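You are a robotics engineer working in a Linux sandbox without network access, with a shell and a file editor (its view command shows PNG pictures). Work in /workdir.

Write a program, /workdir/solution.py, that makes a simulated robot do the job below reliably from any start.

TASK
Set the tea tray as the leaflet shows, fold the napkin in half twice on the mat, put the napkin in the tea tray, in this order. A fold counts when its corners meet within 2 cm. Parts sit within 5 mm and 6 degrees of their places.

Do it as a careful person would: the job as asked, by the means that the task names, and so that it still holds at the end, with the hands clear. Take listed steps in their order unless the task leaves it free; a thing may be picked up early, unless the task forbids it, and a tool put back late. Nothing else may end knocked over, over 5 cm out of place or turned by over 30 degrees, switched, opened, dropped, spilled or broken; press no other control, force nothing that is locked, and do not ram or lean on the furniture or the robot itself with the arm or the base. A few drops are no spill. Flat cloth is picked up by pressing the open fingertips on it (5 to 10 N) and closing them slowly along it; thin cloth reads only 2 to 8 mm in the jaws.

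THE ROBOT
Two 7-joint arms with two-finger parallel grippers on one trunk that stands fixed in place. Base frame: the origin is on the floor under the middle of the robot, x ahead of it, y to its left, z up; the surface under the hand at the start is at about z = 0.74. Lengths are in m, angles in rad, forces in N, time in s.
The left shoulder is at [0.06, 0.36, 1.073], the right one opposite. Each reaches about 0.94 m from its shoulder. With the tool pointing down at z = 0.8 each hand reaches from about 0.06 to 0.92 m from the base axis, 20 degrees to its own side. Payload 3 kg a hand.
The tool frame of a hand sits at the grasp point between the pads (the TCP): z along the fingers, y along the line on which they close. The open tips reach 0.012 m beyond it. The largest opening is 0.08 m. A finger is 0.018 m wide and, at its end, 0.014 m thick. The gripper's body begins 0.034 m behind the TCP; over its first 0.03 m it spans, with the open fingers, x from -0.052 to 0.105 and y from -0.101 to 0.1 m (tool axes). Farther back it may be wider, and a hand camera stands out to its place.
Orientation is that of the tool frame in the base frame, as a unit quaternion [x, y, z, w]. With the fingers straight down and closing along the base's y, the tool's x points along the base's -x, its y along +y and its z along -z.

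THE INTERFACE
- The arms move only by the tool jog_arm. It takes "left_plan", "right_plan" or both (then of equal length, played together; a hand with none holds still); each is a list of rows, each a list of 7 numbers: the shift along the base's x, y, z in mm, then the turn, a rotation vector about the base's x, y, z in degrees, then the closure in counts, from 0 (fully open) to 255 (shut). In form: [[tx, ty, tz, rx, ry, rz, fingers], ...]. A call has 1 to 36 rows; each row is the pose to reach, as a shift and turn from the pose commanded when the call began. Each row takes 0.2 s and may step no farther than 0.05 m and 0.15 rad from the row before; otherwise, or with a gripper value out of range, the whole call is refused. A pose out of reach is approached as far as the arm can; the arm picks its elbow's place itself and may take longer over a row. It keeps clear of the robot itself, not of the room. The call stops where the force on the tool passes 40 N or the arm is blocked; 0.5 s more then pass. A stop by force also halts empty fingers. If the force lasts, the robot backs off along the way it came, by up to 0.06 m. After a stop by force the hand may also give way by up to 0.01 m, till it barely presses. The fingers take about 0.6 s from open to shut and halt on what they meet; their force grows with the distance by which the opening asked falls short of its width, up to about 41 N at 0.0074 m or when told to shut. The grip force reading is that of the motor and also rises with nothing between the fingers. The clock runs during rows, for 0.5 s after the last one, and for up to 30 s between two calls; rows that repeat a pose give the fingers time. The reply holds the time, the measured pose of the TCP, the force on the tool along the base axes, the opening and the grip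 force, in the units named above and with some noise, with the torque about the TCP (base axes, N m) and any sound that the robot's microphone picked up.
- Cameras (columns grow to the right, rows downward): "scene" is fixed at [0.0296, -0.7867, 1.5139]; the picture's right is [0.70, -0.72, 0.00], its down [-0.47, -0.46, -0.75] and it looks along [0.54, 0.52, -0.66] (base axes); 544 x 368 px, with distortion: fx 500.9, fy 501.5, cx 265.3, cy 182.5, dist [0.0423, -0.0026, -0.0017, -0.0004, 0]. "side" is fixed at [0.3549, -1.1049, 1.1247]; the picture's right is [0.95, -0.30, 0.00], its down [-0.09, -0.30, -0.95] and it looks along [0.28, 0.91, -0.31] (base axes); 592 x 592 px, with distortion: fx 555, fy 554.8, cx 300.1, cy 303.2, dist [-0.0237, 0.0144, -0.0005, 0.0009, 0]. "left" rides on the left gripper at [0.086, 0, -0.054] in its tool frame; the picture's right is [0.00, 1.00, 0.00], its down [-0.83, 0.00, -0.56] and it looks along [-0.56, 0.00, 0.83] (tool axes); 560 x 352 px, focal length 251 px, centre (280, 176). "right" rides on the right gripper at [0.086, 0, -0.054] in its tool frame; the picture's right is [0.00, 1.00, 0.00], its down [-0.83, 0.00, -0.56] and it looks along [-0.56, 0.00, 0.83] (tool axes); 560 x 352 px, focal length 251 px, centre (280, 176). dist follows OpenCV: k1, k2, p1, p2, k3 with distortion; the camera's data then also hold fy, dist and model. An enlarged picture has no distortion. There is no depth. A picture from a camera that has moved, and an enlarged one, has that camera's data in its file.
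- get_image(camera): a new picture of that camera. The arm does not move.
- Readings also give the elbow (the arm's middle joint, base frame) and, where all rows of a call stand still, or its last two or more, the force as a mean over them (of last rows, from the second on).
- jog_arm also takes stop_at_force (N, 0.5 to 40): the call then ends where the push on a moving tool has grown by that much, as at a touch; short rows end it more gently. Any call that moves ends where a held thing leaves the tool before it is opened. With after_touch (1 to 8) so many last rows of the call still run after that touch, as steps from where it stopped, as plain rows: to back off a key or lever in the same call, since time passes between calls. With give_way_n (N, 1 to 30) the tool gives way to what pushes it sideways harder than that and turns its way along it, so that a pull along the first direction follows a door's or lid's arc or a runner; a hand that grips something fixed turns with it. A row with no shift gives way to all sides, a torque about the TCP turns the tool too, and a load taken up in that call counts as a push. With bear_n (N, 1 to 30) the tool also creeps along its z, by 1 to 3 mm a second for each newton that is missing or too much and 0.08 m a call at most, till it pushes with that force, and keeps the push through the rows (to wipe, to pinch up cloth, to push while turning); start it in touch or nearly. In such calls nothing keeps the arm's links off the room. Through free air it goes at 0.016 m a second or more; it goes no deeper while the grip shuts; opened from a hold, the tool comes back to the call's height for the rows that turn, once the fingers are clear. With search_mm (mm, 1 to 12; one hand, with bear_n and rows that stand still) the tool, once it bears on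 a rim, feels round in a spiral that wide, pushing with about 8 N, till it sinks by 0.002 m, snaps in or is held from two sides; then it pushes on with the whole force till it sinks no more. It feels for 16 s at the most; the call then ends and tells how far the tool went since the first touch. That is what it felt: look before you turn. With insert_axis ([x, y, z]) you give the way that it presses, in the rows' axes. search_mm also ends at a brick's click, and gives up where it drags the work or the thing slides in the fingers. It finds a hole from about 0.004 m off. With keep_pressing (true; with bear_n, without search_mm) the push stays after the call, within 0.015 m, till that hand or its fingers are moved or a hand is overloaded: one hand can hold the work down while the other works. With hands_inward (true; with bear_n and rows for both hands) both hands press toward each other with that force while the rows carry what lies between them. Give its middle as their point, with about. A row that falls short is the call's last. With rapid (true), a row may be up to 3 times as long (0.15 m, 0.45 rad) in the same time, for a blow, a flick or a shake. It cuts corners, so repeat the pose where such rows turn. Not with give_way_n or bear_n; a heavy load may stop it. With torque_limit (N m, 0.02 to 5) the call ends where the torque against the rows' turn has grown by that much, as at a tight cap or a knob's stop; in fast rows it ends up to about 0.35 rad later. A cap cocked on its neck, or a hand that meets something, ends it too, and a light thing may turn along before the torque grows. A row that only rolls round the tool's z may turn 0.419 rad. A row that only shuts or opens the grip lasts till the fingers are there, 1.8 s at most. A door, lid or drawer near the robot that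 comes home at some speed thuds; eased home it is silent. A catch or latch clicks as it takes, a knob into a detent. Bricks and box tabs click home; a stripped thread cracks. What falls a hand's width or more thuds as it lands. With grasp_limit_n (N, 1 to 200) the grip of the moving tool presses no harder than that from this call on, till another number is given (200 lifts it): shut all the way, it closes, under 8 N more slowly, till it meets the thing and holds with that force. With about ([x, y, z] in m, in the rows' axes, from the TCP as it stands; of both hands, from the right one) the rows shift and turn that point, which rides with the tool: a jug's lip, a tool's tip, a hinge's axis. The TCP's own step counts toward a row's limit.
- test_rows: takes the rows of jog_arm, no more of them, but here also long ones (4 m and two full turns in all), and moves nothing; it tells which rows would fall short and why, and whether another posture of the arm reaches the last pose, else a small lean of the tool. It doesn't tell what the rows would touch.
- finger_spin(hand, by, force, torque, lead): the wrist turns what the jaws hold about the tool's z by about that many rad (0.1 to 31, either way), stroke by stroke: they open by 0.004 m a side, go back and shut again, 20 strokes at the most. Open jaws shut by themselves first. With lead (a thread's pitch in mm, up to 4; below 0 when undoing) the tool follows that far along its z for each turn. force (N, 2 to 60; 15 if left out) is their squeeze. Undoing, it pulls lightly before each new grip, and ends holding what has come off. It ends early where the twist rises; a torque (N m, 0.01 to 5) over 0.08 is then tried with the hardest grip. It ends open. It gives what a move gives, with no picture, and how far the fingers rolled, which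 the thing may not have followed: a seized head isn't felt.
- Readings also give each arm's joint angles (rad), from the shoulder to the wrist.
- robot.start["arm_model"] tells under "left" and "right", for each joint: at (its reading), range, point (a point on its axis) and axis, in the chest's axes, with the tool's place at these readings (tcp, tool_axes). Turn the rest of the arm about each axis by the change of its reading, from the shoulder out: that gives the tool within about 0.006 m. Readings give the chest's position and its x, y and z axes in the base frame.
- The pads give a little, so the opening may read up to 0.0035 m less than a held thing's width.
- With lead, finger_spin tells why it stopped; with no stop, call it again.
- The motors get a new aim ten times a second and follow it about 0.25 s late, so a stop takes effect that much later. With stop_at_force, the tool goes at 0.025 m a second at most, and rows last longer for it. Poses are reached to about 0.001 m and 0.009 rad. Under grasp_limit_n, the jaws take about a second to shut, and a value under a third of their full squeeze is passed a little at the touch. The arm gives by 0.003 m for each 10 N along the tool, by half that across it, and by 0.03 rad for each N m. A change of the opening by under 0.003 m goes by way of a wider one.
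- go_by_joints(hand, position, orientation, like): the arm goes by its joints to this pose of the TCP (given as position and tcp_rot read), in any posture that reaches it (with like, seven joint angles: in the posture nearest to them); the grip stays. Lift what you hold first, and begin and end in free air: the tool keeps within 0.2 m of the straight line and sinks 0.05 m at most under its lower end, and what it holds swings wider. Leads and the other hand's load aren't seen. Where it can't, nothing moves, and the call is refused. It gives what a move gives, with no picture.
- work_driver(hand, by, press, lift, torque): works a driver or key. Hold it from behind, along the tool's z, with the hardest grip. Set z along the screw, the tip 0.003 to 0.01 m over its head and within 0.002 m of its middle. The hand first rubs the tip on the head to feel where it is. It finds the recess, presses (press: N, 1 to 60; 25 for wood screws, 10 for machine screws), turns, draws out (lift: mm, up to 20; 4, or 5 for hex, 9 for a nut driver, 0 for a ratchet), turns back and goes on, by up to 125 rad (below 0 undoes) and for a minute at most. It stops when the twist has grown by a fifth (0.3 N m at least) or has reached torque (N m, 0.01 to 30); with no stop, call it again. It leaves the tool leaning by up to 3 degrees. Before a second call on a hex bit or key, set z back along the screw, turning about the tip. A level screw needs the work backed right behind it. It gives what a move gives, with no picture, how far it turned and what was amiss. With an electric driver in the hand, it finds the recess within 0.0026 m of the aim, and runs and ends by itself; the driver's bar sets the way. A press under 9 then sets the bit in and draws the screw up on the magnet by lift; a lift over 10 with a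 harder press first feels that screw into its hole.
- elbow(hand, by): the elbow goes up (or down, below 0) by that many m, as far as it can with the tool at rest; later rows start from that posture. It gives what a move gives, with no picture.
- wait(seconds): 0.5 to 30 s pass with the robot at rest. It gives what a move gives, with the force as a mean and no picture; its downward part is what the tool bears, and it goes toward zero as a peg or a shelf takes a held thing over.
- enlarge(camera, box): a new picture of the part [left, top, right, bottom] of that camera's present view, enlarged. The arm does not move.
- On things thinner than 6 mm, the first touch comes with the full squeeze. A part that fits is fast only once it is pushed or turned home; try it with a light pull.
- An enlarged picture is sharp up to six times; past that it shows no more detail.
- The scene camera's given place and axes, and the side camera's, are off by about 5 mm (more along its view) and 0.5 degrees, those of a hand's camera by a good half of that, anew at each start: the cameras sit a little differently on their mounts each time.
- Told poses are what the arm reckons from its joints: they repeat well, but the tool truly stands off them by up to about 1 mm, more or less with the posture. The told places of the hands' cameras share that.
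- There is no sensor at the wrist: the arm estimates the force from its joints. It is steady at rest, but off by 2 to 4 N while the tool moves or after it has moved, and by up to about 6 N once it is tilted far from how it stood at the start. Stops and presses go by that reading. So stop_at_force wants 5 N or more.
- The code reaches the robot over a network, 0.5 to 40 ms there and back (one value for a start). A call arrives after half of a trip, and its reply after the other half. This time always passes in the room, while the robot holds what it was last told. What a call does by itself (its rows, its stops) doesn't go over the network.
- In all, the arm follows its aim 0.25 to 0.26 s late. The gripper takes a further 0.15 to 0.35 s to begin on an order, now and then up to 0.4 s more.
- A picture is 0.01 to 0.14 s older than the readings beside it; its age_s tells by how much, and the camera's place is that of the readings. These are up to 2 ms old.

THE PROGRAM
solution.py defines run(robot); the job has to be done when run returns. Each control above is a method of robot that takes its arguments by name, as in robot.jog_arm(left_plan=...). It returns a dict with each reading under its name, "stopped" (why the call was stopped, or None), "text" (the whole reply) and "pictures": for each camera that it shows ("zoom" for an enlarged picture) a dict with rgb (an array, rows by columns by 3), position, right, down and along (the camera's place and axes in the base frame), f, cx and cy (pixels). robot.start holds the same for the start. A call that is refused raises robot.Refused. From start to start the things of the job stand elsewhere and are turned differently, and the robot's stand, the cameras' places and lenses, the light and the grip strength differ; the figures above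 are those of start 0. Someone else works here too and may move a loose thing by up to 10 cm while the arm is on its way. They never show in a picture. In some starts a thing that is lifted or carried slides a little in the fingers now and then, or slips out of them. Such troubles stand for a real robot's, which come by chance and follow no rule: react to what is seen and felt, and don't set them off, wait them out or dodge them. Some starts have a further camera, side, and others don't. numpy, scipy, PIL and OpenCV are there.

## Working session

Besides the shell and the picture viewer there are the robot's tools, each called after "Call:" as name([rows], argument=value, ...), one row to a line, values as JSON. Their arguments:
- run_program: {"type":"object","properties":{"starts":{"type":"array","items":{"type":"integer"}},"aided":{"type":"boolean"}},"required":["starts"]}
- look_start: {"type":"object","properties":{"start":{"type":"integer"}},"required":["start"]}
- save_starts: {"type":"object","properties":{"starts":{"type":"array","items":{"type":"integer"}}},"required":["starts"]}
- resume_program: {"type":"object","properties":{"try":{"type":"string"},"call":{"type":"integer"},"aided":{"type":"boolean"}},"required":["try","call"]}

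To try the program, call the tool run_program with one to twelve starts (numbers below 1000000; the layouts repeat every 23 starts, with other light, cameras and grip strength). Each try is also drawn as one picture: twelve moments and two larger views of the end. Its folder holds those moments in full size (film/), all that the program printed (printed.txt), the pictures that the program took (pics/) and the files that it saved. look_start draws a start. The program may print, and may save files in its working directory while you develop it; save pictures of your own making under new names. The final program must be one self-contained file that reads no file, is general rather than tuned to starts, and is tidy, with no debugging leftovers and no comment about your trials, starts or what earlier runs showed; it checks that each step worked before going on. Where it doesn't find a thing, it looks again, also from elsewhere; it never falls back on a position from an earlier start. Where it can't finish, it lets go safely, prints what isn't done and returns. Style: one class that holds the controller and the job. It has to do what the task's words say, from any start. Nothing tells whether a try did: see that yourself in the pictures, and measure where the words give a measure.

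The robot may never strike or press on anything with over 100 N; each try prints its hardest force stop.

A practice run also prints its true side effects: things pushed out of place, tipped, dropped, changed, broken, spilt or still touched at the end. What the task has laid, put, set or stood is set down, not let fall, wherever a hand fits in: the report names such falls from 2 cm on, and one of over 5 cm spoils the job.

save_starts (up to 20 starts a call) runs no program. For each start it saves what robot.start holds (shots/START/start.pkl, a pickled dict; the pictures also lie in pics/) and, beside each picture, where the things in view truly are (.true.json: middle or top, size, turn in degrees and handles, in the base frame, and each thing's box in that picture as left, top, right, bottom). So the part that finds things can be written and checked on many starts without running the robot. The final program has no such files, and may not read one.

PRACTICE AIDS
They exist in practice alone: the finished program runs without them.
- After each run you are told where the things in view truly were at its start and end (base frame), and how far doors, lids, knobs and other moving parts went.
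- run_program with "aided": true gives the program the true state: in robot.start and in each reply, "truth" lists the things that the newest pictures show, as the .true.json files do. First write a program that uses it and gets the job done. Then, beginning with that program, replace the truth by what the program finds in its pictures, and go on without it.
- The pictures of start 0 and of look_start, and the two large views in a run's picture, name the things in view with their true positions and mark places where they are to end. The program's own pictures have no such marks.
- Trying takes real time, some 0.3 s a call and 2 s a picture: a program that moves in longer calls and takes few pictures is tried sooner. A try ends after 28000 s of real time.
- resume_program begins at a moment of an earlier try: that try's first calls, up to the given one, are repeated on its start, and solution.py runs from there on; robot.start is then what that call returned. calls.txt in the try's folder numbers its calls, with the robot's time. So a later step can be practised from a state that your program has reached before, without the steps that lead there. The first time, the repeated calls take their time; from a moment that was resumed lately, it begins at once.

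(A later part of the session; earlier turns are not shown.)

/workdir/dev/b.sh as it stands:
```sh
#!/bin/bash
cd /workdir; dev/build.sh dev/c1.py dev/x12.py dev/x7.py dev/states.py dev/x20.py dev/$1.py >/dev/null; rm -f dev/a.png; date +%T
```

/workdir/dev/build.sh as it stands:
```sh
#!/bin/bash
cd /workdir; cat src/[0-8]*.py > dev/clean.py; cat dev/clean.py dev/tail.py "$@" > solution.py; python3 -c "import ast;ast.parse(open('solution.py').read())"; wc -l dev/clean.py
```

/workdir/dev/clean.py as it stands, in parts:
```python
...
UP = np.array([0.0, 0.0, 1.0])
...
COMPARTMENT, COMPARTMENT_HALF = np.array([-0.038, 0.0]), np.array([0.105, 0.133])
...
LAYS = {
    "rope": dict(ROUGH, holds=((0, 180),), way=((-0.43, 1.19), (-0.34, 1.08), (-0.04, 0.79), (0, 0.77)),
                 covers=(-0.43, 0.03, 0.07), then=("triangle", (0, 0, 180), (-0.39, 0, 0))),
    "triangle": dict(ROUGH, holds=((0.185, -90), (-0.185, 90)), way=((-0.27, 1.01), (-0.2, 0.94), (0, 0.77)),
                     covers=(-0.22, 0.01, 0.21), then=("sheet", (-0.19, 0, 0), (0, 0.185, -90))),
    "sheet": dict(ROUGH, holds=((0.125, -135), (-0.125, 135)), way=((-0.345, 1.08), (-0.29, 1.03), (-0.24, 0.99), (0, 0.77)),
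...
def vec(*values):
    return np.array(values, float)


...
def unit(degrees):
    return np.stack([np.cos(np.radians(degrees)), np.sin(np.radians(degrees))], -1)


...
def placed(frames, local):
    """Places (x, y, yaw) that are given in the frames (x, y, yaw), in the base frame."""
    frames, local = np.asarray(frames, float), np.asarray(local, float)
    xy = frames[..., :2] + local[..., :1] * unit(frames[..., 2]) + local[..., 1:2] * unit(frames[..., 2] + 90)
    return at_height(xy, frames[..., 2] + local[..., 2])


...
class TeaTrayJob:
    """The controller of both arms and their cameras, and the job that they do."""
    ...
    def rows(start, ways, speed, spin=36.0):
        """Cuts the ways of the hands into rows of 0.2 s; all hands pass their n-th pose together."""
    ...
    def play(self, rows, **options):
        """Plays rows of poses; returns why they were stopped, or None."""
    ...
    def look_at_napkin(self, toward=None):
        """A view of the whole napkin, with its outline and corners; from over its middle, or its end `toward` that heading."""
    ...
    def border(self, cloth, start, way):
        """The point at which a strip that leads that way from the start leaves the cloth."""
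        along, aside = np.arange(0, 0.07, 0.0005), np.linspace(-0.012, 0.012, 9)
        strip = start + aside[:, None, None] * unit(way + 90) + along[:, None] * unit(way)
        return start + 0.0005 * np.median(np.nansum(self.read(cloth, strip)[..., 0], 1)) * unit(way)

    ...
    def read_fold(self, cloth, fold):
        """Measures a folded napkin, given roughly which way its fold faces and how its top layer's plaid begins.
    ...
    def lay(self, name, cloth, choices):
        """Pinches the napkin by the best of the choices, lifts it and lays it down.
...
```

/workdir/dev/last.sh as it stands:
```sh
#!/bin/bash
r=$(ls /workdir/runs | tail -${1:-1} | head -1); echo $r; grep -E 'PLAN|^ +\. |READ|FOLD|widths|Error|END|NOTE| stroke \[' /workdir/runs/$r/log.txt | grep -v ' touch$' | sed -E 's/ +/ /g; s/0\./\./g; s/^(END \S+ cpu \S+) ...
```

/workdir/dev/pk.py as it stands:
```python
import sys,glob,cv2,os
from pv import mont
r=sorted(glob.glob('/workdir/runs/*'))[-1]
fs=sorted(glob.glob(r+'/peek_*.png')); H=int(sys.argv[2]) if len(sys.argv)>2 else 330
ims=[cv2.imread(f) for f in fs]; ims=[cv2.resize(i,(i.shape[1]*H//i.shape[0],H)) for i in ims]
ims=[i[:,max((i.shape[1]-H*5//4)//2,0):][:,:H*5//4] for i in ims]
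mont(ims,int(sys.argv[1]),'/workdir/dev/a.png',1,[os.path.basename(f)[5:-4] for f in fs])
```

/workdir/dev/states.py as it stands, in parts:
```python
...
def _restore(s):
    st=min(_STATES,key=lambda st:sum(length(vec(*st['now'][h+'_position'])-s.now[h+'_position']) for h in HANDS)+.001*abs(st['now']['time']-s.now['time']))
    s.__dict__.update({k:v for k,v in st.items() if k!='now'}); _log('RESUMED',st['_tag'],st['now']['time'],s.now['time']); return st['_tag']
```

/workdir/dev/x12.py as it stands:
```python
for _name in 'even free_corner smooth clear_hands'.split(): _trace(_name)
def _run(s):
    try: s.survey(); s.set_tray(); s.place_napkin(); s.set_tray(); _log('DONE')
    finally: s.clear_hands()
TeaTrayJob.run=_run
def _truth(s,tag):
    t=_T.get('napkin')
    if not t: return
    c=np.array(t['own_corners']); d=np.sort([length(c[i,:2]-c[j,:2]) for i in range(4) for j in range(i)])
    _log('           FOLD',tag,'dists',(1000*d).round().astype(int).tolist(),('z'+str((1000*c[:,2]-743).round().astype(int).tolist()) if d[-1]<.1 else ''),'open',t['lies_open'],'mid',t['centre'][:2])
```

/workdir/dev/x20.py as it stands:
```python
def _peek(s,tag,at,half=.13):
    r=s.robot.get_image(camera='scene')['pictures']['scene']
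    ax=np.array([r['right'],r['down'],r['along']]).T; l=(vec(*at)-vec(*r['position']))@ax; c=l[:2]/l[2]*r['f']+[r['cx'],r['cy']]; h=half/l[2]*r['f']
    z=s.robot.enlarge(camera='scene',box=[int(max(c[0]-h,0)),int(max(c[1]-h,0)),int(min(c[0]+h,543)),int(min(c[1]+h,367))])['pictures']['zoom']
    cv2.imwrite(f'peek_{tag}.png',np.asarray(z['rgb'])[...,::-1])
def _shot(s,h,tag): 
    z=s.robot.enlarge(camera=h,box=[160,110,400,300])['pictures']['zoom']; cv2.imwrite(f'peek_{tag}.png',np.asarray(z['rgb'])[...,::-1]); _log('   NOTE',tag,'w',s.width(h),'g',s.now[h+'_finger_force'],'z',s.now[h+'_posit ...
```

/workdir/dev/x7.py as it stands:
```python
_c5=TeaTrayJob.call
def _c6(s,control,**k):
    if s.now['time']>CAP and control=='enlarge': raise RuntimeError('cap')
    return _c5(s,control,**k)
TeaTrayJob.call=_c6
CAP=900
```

Call:
resume_program(try="085_start24", call=283, aided=true)

```text
start 24: the program ran to its end; ended at 586 s after 25 calls; force stops 0; side effects: none; picture: runs/087_start24/film.png
truly, at the start (base frame, m): tea tray middle [0.684, 0.455, 0.751], turned -78.0 degrees; tea caddy middle [0.867, -0.374, 0.776], turned -127.0 degrees; sugar tin middle [0.778, -0.447, 0.767], turned 17.0 degrees; milk powder tin middle [0.691, -0.345, 0.765], turned 46.0 degrees; enamel cup middle [0.565, -0.432, 0.771], turned 130.0 degrees; napkin middle [0.728, -0.033, 0.761], its own corners [[0.774, -0.114, 0.745], [0.736, -0.01, 0.744], [0.603, 0.085, 0.745], [0.727, -0.104, 0.744]], 29% lying open; mat top [0.73, -0.045, 0.743], turned 90.0 degrees; tea tray top [0.676, 0.492, 0.746], turned -78.0 degrees; tea tray leaflet middle [0.378, 0.017, 0.873], turned 91.0 degrees
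truly, at the end (base frame, m): tea tray middle [0.684, 0.455, 0.751], turned -78.0 degrees; tea caddy middle [0.804, 0.37, 0.782], turned -127.0 degrees; sugar tin middle [0.738, 0.357, 0.773], turned 47.0 degrees; milk powder tin middle [0.677, 0.344, 0.771], turned 48.0 degrees; enamel cup middle [0.611, 0.33, 0.777], turned 153.0 degrees; napkin middle [0.635, 0.489, 0.765], its own corners [[0.623, 0.491, 0.752], [0.5, 0.514, 0.741], [0.614, 0.38, 0.751], [0.629, 0.42, 0.757]], 28% lying open; mat top [0.73, -0.045, 0.743], turned 90.0 degrees; tea tray top [0.676, 0.492, 0.746], turned -78.0 degrees
```

```bash
cd /workdir; dev/last.sh; cd dev; python3 pk.py 4 300
```

```text
087_start24
 FOLD dists [3, 6, 7, 12, 14, 17] z[3, 5, 9, 1] open .25 mid [.662, .018]
 READ [[-2, 0], [-3, -2], [0, -2]] w [-3, 9] [.93 .98] true [[], [[5, -3], [-2, -3], [-1, -1], [11, 7]]]
 548.4 #279 stow [{facing:-193.5464, begins:[.011, .011], long:.1650, tops:[[.7136, -.0892], [.733, -.0222], [.758, .0735]], gaps:[[-.0023, -.0003], [-.0026, -.0023], [-.0003, -.0019]], widths:[-.0029
 PLAN carry cost -.21 site [.7314, .5027, 372.25] l [.603 .024] -104>102 t0 L0
 . l[.6069, .0209, .7568] F[-5.0, 2.8, 6.7] w.007 g3.6 
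 NOTE a w .002 g 22.1 z .7675 [.4, .1, .4]
 FOLD dists [43, 71, 111, 125, 160, 176] open .28 mid [.635, .489]
 READ none
END 585.3 cpu 1.6
```

View /workdir/dev/a.png

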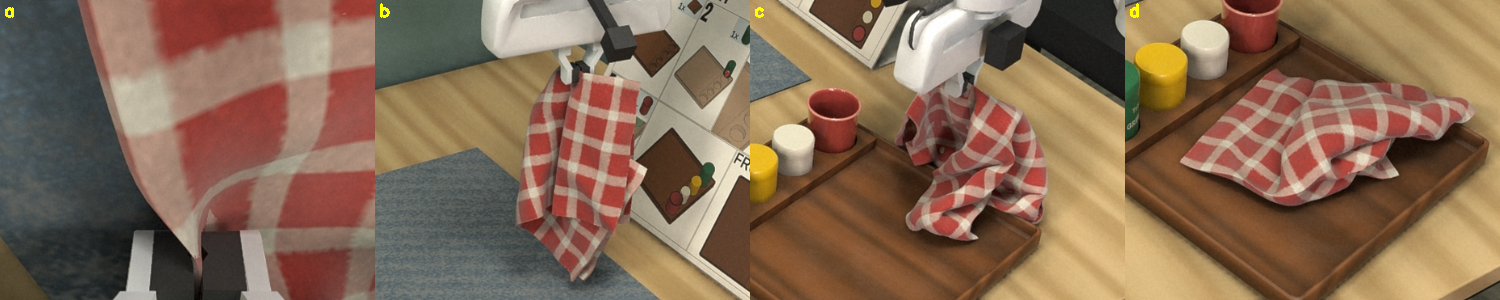

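```bash
cd /workdir; for r in runs/0{5[5-9],6[0-9],7[0-9]}_start*; do awk -v r=$(basename $r) '/PLAN carry/{p=1; l=$0; sub(/.*site/,"",l); printf "\n%s %s ::",r,l} p&&/^ +\. /&&!/touch$/{match($0,/w0\.[0-9]+ g[0-9.]+/); printf " %s",substr($0,RSTART,RLENGTH)} p&&/-> pinch/{printf " %s",$3} p&&/FOLD/{l=$0; sub(/.*dists/,"",l); sub(/open.*/,"",l); printf " => %s",l; p=0}' $r/log.txt; done | sed -E 's/0\./\./g; s/ +/ /g' | cut -c1-220; echo; cat dev/x10.py dev/x11.py | cut -c1-220 | head -40
```

```text
061_start7 [.6202, .4119, 163.0] l [ .576 -.013] -88>-107 t0 L0 :: w.005 g6.0 True => [12, 13, 17, 19, 22, 25] 
062_start0 [.5884, -.499, -63.0] r [.639 .066] 104>27 t0 L0 :: w.0054 g5.0 True => [20, 22, 24, 93, 114, 116] 
062_start1 [.7348, .5026, 372.0] l [.765 .06 ] 77>102 t0 L0 :: w.0022 g8.2 w.0019 g31.9 w.0 g28.6 False => [5, 8, 14, 16, 19, 20] 
062_start1 [.7348, .5026, 372.0] l [.752 .068] 79>102 t0 L0 :: w.0022 g1.0 w.0083 g1.3 w.0016 g37.4 False
062_start10 [.6168, -.3646, 187.0] r [.697 .094] 127>-83 t0 L12 :: w.0087 g18.9 w.0 g26.3 w.0 g28.1 False => [5, 14, 15, 27, 33, 37] 
062_start10 [.6168, -.3646, 187.0] r [.682 .083] 130>-83 t0 L0 :: w.0 g27.6 w.002 g18.5 w.0018 g35.9 False => [5, 14, 16, 28, 35, 40] 
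062_start10 [.6168, -.3646, 187.0] r [.672 .069] 127>-83 t0 L0 :: w.0021 g1.7 w.0017 g36.1 w.0 g27.7 False => [4, 12, 13, 32, 37, 40] 
062_start10 [.6168, -.3646, 187.0] r [.663 .061] 127>-83 t0 L0 :: w.0 g27.7 w.0 g.0 w.0 g27.8 False
062_start20 [.6545, .316, 118.1] l [ .742 -.035] -69>28 t11 L11 :: w.0016 g.1 w.0 g28.5 w.0 g3.5 False => [12, 16, 28, 32, 33, 36] 
062_start20 [.6545, .316, 118.1] l [ .73 -.039] -68>28 t11 L11 :: w.0019 g12.4 w.0016 g39.6 w.0 g31.3 False => [12, 16, 28, 32, 33, 36] 
062_start20 [.6545, .316, 118.1] l [ .717 -.037] -65>28 t0 L0 :: w.0018 g4.2 w.0016 g4.2 w.0016 g39.7 False
062_start3 [.4606, -.4668, 255.1] r [.558 .074] 90>-15 t0 L12 :: w.0033 g21.9 True => [7, 8, 14, 27, 29, 36] 
062_start9 [.5666, -.4166, 288.3] r [.521 .189] 210>18 t0 L0 :: w.0022 g5.8 True

exec(open('/dev/null').read()) if 0 else None
def _c3(s,tag):
    C=np.array(_T['napkin']['own_corners']); m=(s.aim['left'][:3]+s.aim['right'][:3])/2; a=heading(s.aim['left'][:2]-s.aim['right'][:2])-90
    _log('NOTE',tag,round(s.now['time'],1),np.c_[1000*(C-m)[:,:2]@axes(a).T,1000*(C[:,2]-.743)].round().astype(int).tolist())
LAYS['first']['way']=WAY
_draw=TeaTrayJob.draw
def _draw2(s,rows):
    z=rows['left'][:,2]; k=np.flatnonzero(z>z.max()-.001)[-1]+1
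    _draw(s,{h:o[:k] for h,o in rows.items()}); m=(s.aim['left'][:3]+s.aim['right'][:3])/2
    _shot(s,'hang',['scene','side'],m-.1*UP,.2); _c3(s,'hang'); s.call('wait',seconds=2); _shot(s,'wait',['scene'],m-.1*UP,.2); _c3(s,'wait')
    f=unit(heading(s.aim['left'][:2]-s.aim['right'][:2])-90)
    for amp,dz,n in SHAKES:
        sg=np.r_[np.tile(np.repeat([1,-1],n),3),0,0,0]
        _log('NOTE shake',amp,dz,n,s.play({h:shifted(np.tile(s.aim[h],(len(sg),1)),amp*sg[:,None]*f,dz*sg) for h in HANDS},rapid=True)); _shot(s,'shaken',['scene'],m-.1*UP,.2); _c3(s,'shaken')
    return _draw(s,{h:o[k:] for h,o in rows.items()})
TeaTrayJob.draw=_draw2
def _run(s):
    _restore(s); s.best_sites={}; cloth=s.look_at_napkin(); plan,fold=s.fold_first(cloth,s.middles(cloth)); s.read_fold(s.look_at_napkin(),fold)
TeaTrayJob.run=_run
def _flick(s,cloth,k,depth,turn,lift,back,opening,press):
    d=normed(cloth['inside'].mean(0)-k['at']); at=k['at']+depth*d; grip=vec(*at,heading(d)+turn)
    o={h:s.pinches('rope',0,h,grip) for h in HANDS}; hand=min(HANDS,key=lambda h:o[h][1].min()); down=shifted(o[hand][0].reshape(-1,7)[o[hand][1].argmin()],opening=opening)
    s.travel({hand:shifted(down,z=.07),OTHER[hand]:s.rest(OTHER[hand])})
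    def note(t):
        C=np.array(_T['napkin']['own_corners']); c=C[np.argmin(length(C[:,:2]-at))]; p=s.aim[hand][:3]-.012*UP
        _log('NOTE',t,'corner from tips',(1000*np.r_[(c-p)[:2]@axes(heading(-d)).T,(c-p)[2]]).round(),round(1000*length(c-p)),'z',round(1000*(c[2]-.743)),s.width(hand))
    s.pinch({hand:dict(down=down,sweep=vec(0,0),bare=False,thin=.0008,thick=.02)}); g=s.aim[hand].copy()
    s.picture(hand); note('shut')
    s.move({hand:[shifted(g,z=lift-.012)]},.08); _shot(s,'up',['scene',hand],s.aim[hand][:3]-.02*UP,.08); note('up')
    s.move({hand:[shifted(g,back*d,z=-.006)]},.06); s.picture(hand); note('down')
    s.let_go([hand],vec(0,0),press)
def _run(s):
    _restore(s)
    for a in TR:
        cloth=s.look_at_napkin(); q=s.quad(cloth); k=min(q,key=lambda k:k['score'])
        _log('NOTE scores',[round(float(k['score']),2) for k in q],_T['napkin']['own_corners'])
        if k['score']>.85: return
        if a: _flick(s,cloth,k,*a)
        else:
            d=normed(cloth['inside'].mean(0)-k['at']); s.stroke([(k['at']+.012*d,k['at']-.025*d)])
```

```bash
cd /workdir/dev; cat > x22.py <<'E'
SIDEWAY,DEPTH,OPEN,ALONG=90,.032,46,0.0
LAYS['carry'].update(thin=(0.0008,),depths=(DEPTH,),opening=OPEN,thick=.02)
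def _draw(s,rows,_f=TeaTrayJob.draw):
    h=list(rows)[0]; _shot(s,h,'a'); m=np.argmax(rows[h][:,2]>1.0)
    s.play({h:rows[h][:m]}); _peek(s,'b',s.aim[h][:3]-.08*UP,.16)
    return _f(s,{h:rows[h][m:]})
TeaTrayJob.draw=_draw
def _run(s):
    _restore(s); fold=s.read_fold(s.look_at_napkin(toward=s._fold['facing']+225),s._fold)
    cloth=fold['cloth']; way=fold['facing']+SIDEWAY; mid=cloth['inside'].mean(0)+ALONG*unit(way+90)
    edge=s.border(cloth,mid+.05*unit(way),way)
    plan=s.lay('carry',cloth,[(0,vec(*(edge-DEPTH*unit(way)),way+90)[None])])
    f=plan['site'][2]-SIDEWAY
    s.read_fold(s.look_at_napkin(toward=f+225),dict(fold,facing=f)); _peek(s,'d',[*s.napkin.mean(0),.75],.14)
TeaTrayJob.run=_run
CAP=6000
E
./b.sh x22
```

```text
07:09:30
```

Call:
resume_program(try="085_start24", call=283, aided=true)

```text
start 24: the program ran to its end; ended at 586 s after 21 calls; force stops 0; side effects: none; picture: runs/088_start24/film.png
truly, at the start (base frame, m): tea tray middle [0.684, 0.455, 0.751], turned -78.0 degrees; tea caddy middle [0.867, -0.374, 0.776], turned -127.0 degrees; sugar tin middle [0.778, -0.447, 0.767], turned 17.0 degrees; milk powder tin middle [0.691, -0.345, 0.765], turned 46.0 degrees; enamel cup middle [0.565, -0.432, 0.771], turned 130.0 degrees; napkin middle [0.728, -0.033, 0.761], its own corners [[0.774, -0.114, 0.745], [0.736, -0.01, 0.744], [0.603, 0.085, 0.745], [0.727, -0.104, 0.744]], 29% lying open; mat top [0.73, -0.045, 0.743], turned 90.0 degrees; tea tray top [0.676, 0.492, 0.746], turned -78.0 degrees; tea tray leaflet middle [0.378, 0.017, 0.873], turned 91.0 degrees
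truly, at the end (base frame, m): tea tray middle [0.684, 0.455, 0.751], turned -78.0 degrees; tea caddy middle [0.804, 0.37, 0.782], turned -127.0 degrees; sugar tin middle [0.738, 0.357, 0.773], turned 47.0 degrees; milk powder tin middle [0.677, 0.344, 0.771], turned 48.0 degrees; enamel cup middle [0.611, 0.33, 0.777], turned 153.0 degrees; napkin middle [0.65, 0.468, 0.758], its own corners [[0.515, 0.423, 0.761], [0.587, 0.552, 0.752], [0.596, 0.566, 0.758], [0.567, 0.395, 0.748]], 33% lying open; mat top [0.73, -0.045, 0.743], turned 90.0 degrees; tea tray top [0.676, 0.492, 0.746], turned -78.0 degrees
```

```bash
cd /workdir; dev/last.sh | tail -n +4; cd dev; python3 pk.py 4 300
```

```text
 PLAN carry cost -.19 site [.7326, .5024, 372.25] l [ .646 -.036] -14>102 t0 L0
 . l[.6523, -.0342, .7574] F[-2.3, -4.0, 7.3] w.0121 g2.7 
 NOTE a w .0109 g 18.6 z .7667 [-1.2, .1, -.6]
 FOLD dists [17, 59, 148, 158, 164, 173] open .33 mid [.65, .468]
 READ none
END 585.7 cpu 1.4
```

View /workdir/dev/a.png

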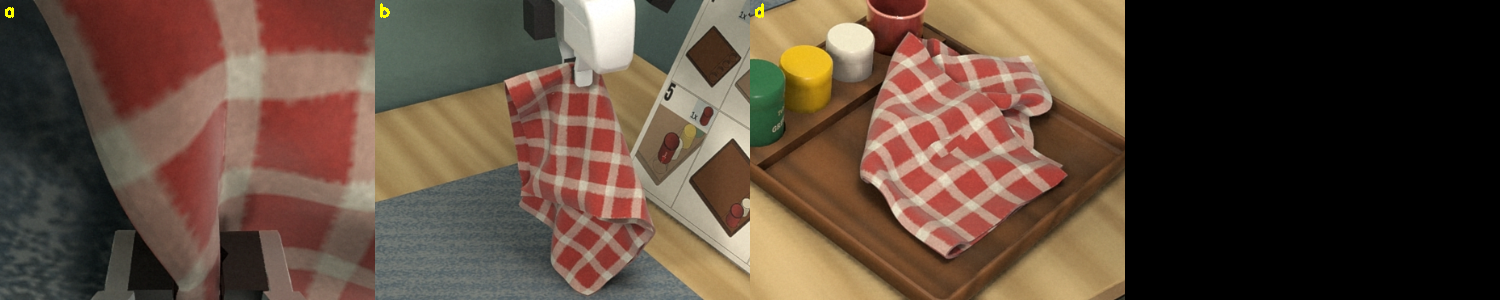

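```bash
cd /workdir/dev; cat > x22.py <<'E'
DEPTH,OPEN=.034,46
LAYS['carry'].update(thin=(0.0008,),depths=None,opening=OPEN,thick=.02,way=((-0.25,1.06),(-0.25,0.985),(-0.18,0.93),(-0.05,0.80),(0,0.77)),covers=(-0.21,0.025,0.1))
def _sites(s,name,_f=TeaTrayJob.sites):
    if name!='carry': return _f(s,name)
    return placed(placed(s.tray,[[*COMPARTMENT,t] for t in (135,-135)]),(0.093,0,0)),np.zeros(2)
TeaTrayJob.sites=_sites
def _draw(s,rows,_f=TeaTrayJob.draw):
    h=list(rows)[0]; _shot(s,h,'a'); m=np.argmax(rows[h][:,2]>1.05)
    s.play({h:rows[h][:m]}); _peek(s,'b',s.aim[h][:3]-.12*UP,.18); n=len(rows[h])-14
    s.play({h:rows[h][m:n]}); _peek(s,'c',s.aim[h][:3]-.08*UP,.18)
    return _f(s,{h:rows[h][n:]})
TeaTrayJob.draw=_draw
def _run(s):
    _restore(s); fold=s.read_fold(s.look_at_napkin(toward=s._fold['facing']+225),s._fold)
    cloth=fold['cloth']; way=fold['facing']+45; edge=cloth['inside'][np.argmax(cloth['inside']@unit(way))]
    plan=s.lay('carry',cloth,[(0,vec(*(edge-DEPTH*unit(way)),way+90)[None])])
    f=plan['site'][2]-45
    s.read_fold(s.look_at_napkin(toward=f+225),dict(fold,facing=f)); _peek(s,'d',[*s.napkin.mean(0),.75],.14)
TeaTrayJob.run=_run
CAP=6000
E
./b.sh x22
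```

```text
07:13:34
```

Call:
resume_program(try="085_start24", call=283, aided=true)

```text
start 24: the program ran to its end; ended at 585 s after 23 calls; force stops 0; side effects: none; picture: runs/089_start24/film.png
truly, at the start (base frame, m): tea tray middle [0.684, 0.455, 0.751], turned -78.0 degrees; tea caddy middle [0.867, -0.374, 0.776], turned -127.0 degrees; sugar tin middle [0.778, -0.447, 0.767], turned 17.0 degrees; milk powder tin middle [0.691, -0.345, 0.765], turned 46.0 degrees; enamel cup middle [0.565, -0.432, 0.771], turned 130.0 degrees; napkin middle [0.728, -0.033, 0.761], its own corners [[0.774, -0.114, 0.745], [0.736, -0.01, 0.744], [0.603, 0.085, 0.745], [0.727, -0.104, 0.744]], 29% lying open; mat top [0.73, -0.045, 0.743], turned 90.0 degrees; tea tray top [0.676, 0.492, 0.746], turned -78.0 degrees; tea tray leaflet middle [0.378, 0.017, 0.873], turned 91.0 degrees
truly, at the end (base frame, m): tea tray middle [0.681, 0.458, 0.751], turned -78.0 degrees; tea caddy middle [0.801, 0.373, 0.782], turned -127.0 degrees; sugar tin middle [0.735, 0.36, 0.773], turned 47.0 degrees; milk powder tin middle [0.674, 0.347, 0.771], turned 48.0 degrees; enamel cup middle [0.608, 0.334, 0.777], turned 153.0 degrees; napkin middle [0.678, 0.502, 0.755], its own corners [[0.785, 0.462, 0.752], [0.76, 0.448, 0.768], [0.772, 0.454, 0.776], [0.756, 0.446, 0.747]], 24% lying open; mat top [0.73, -0.045, 0.743], turned 90.0 degrees; tea tray top [0.674, 0.495, 0.746], turned -78.0 degrees
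```

```bash
cd /workdir; dev/last.sh | tail -n +4; cd dev; python3 pk.py 4 300
```

```text
 PLAN carry cost -.20 site [.5957, .5399, 147.25] l [ .593 -.031] -58>-123 t0 L0
 . l[.6, -.034, .7571] F[-3.7, -2.7, 5.9] w.0023 g18.1 
 NOTE a w .0023 g 18.0 z .7671 [-2.0, -.1, -.1]
 FOLD dists [4, 13, 15, 18, 29, 33] z[9, 25, 33, 4] open .24 mid [.678, .502]
 READ [[-10, -2], [-13, -25], [-6, -23]] w [-20, -9] [.84 .37] true [[], [[9, -26], [3, 2], [5, -11], [2, 7]]]
END 585.1 cpu 1.7
```

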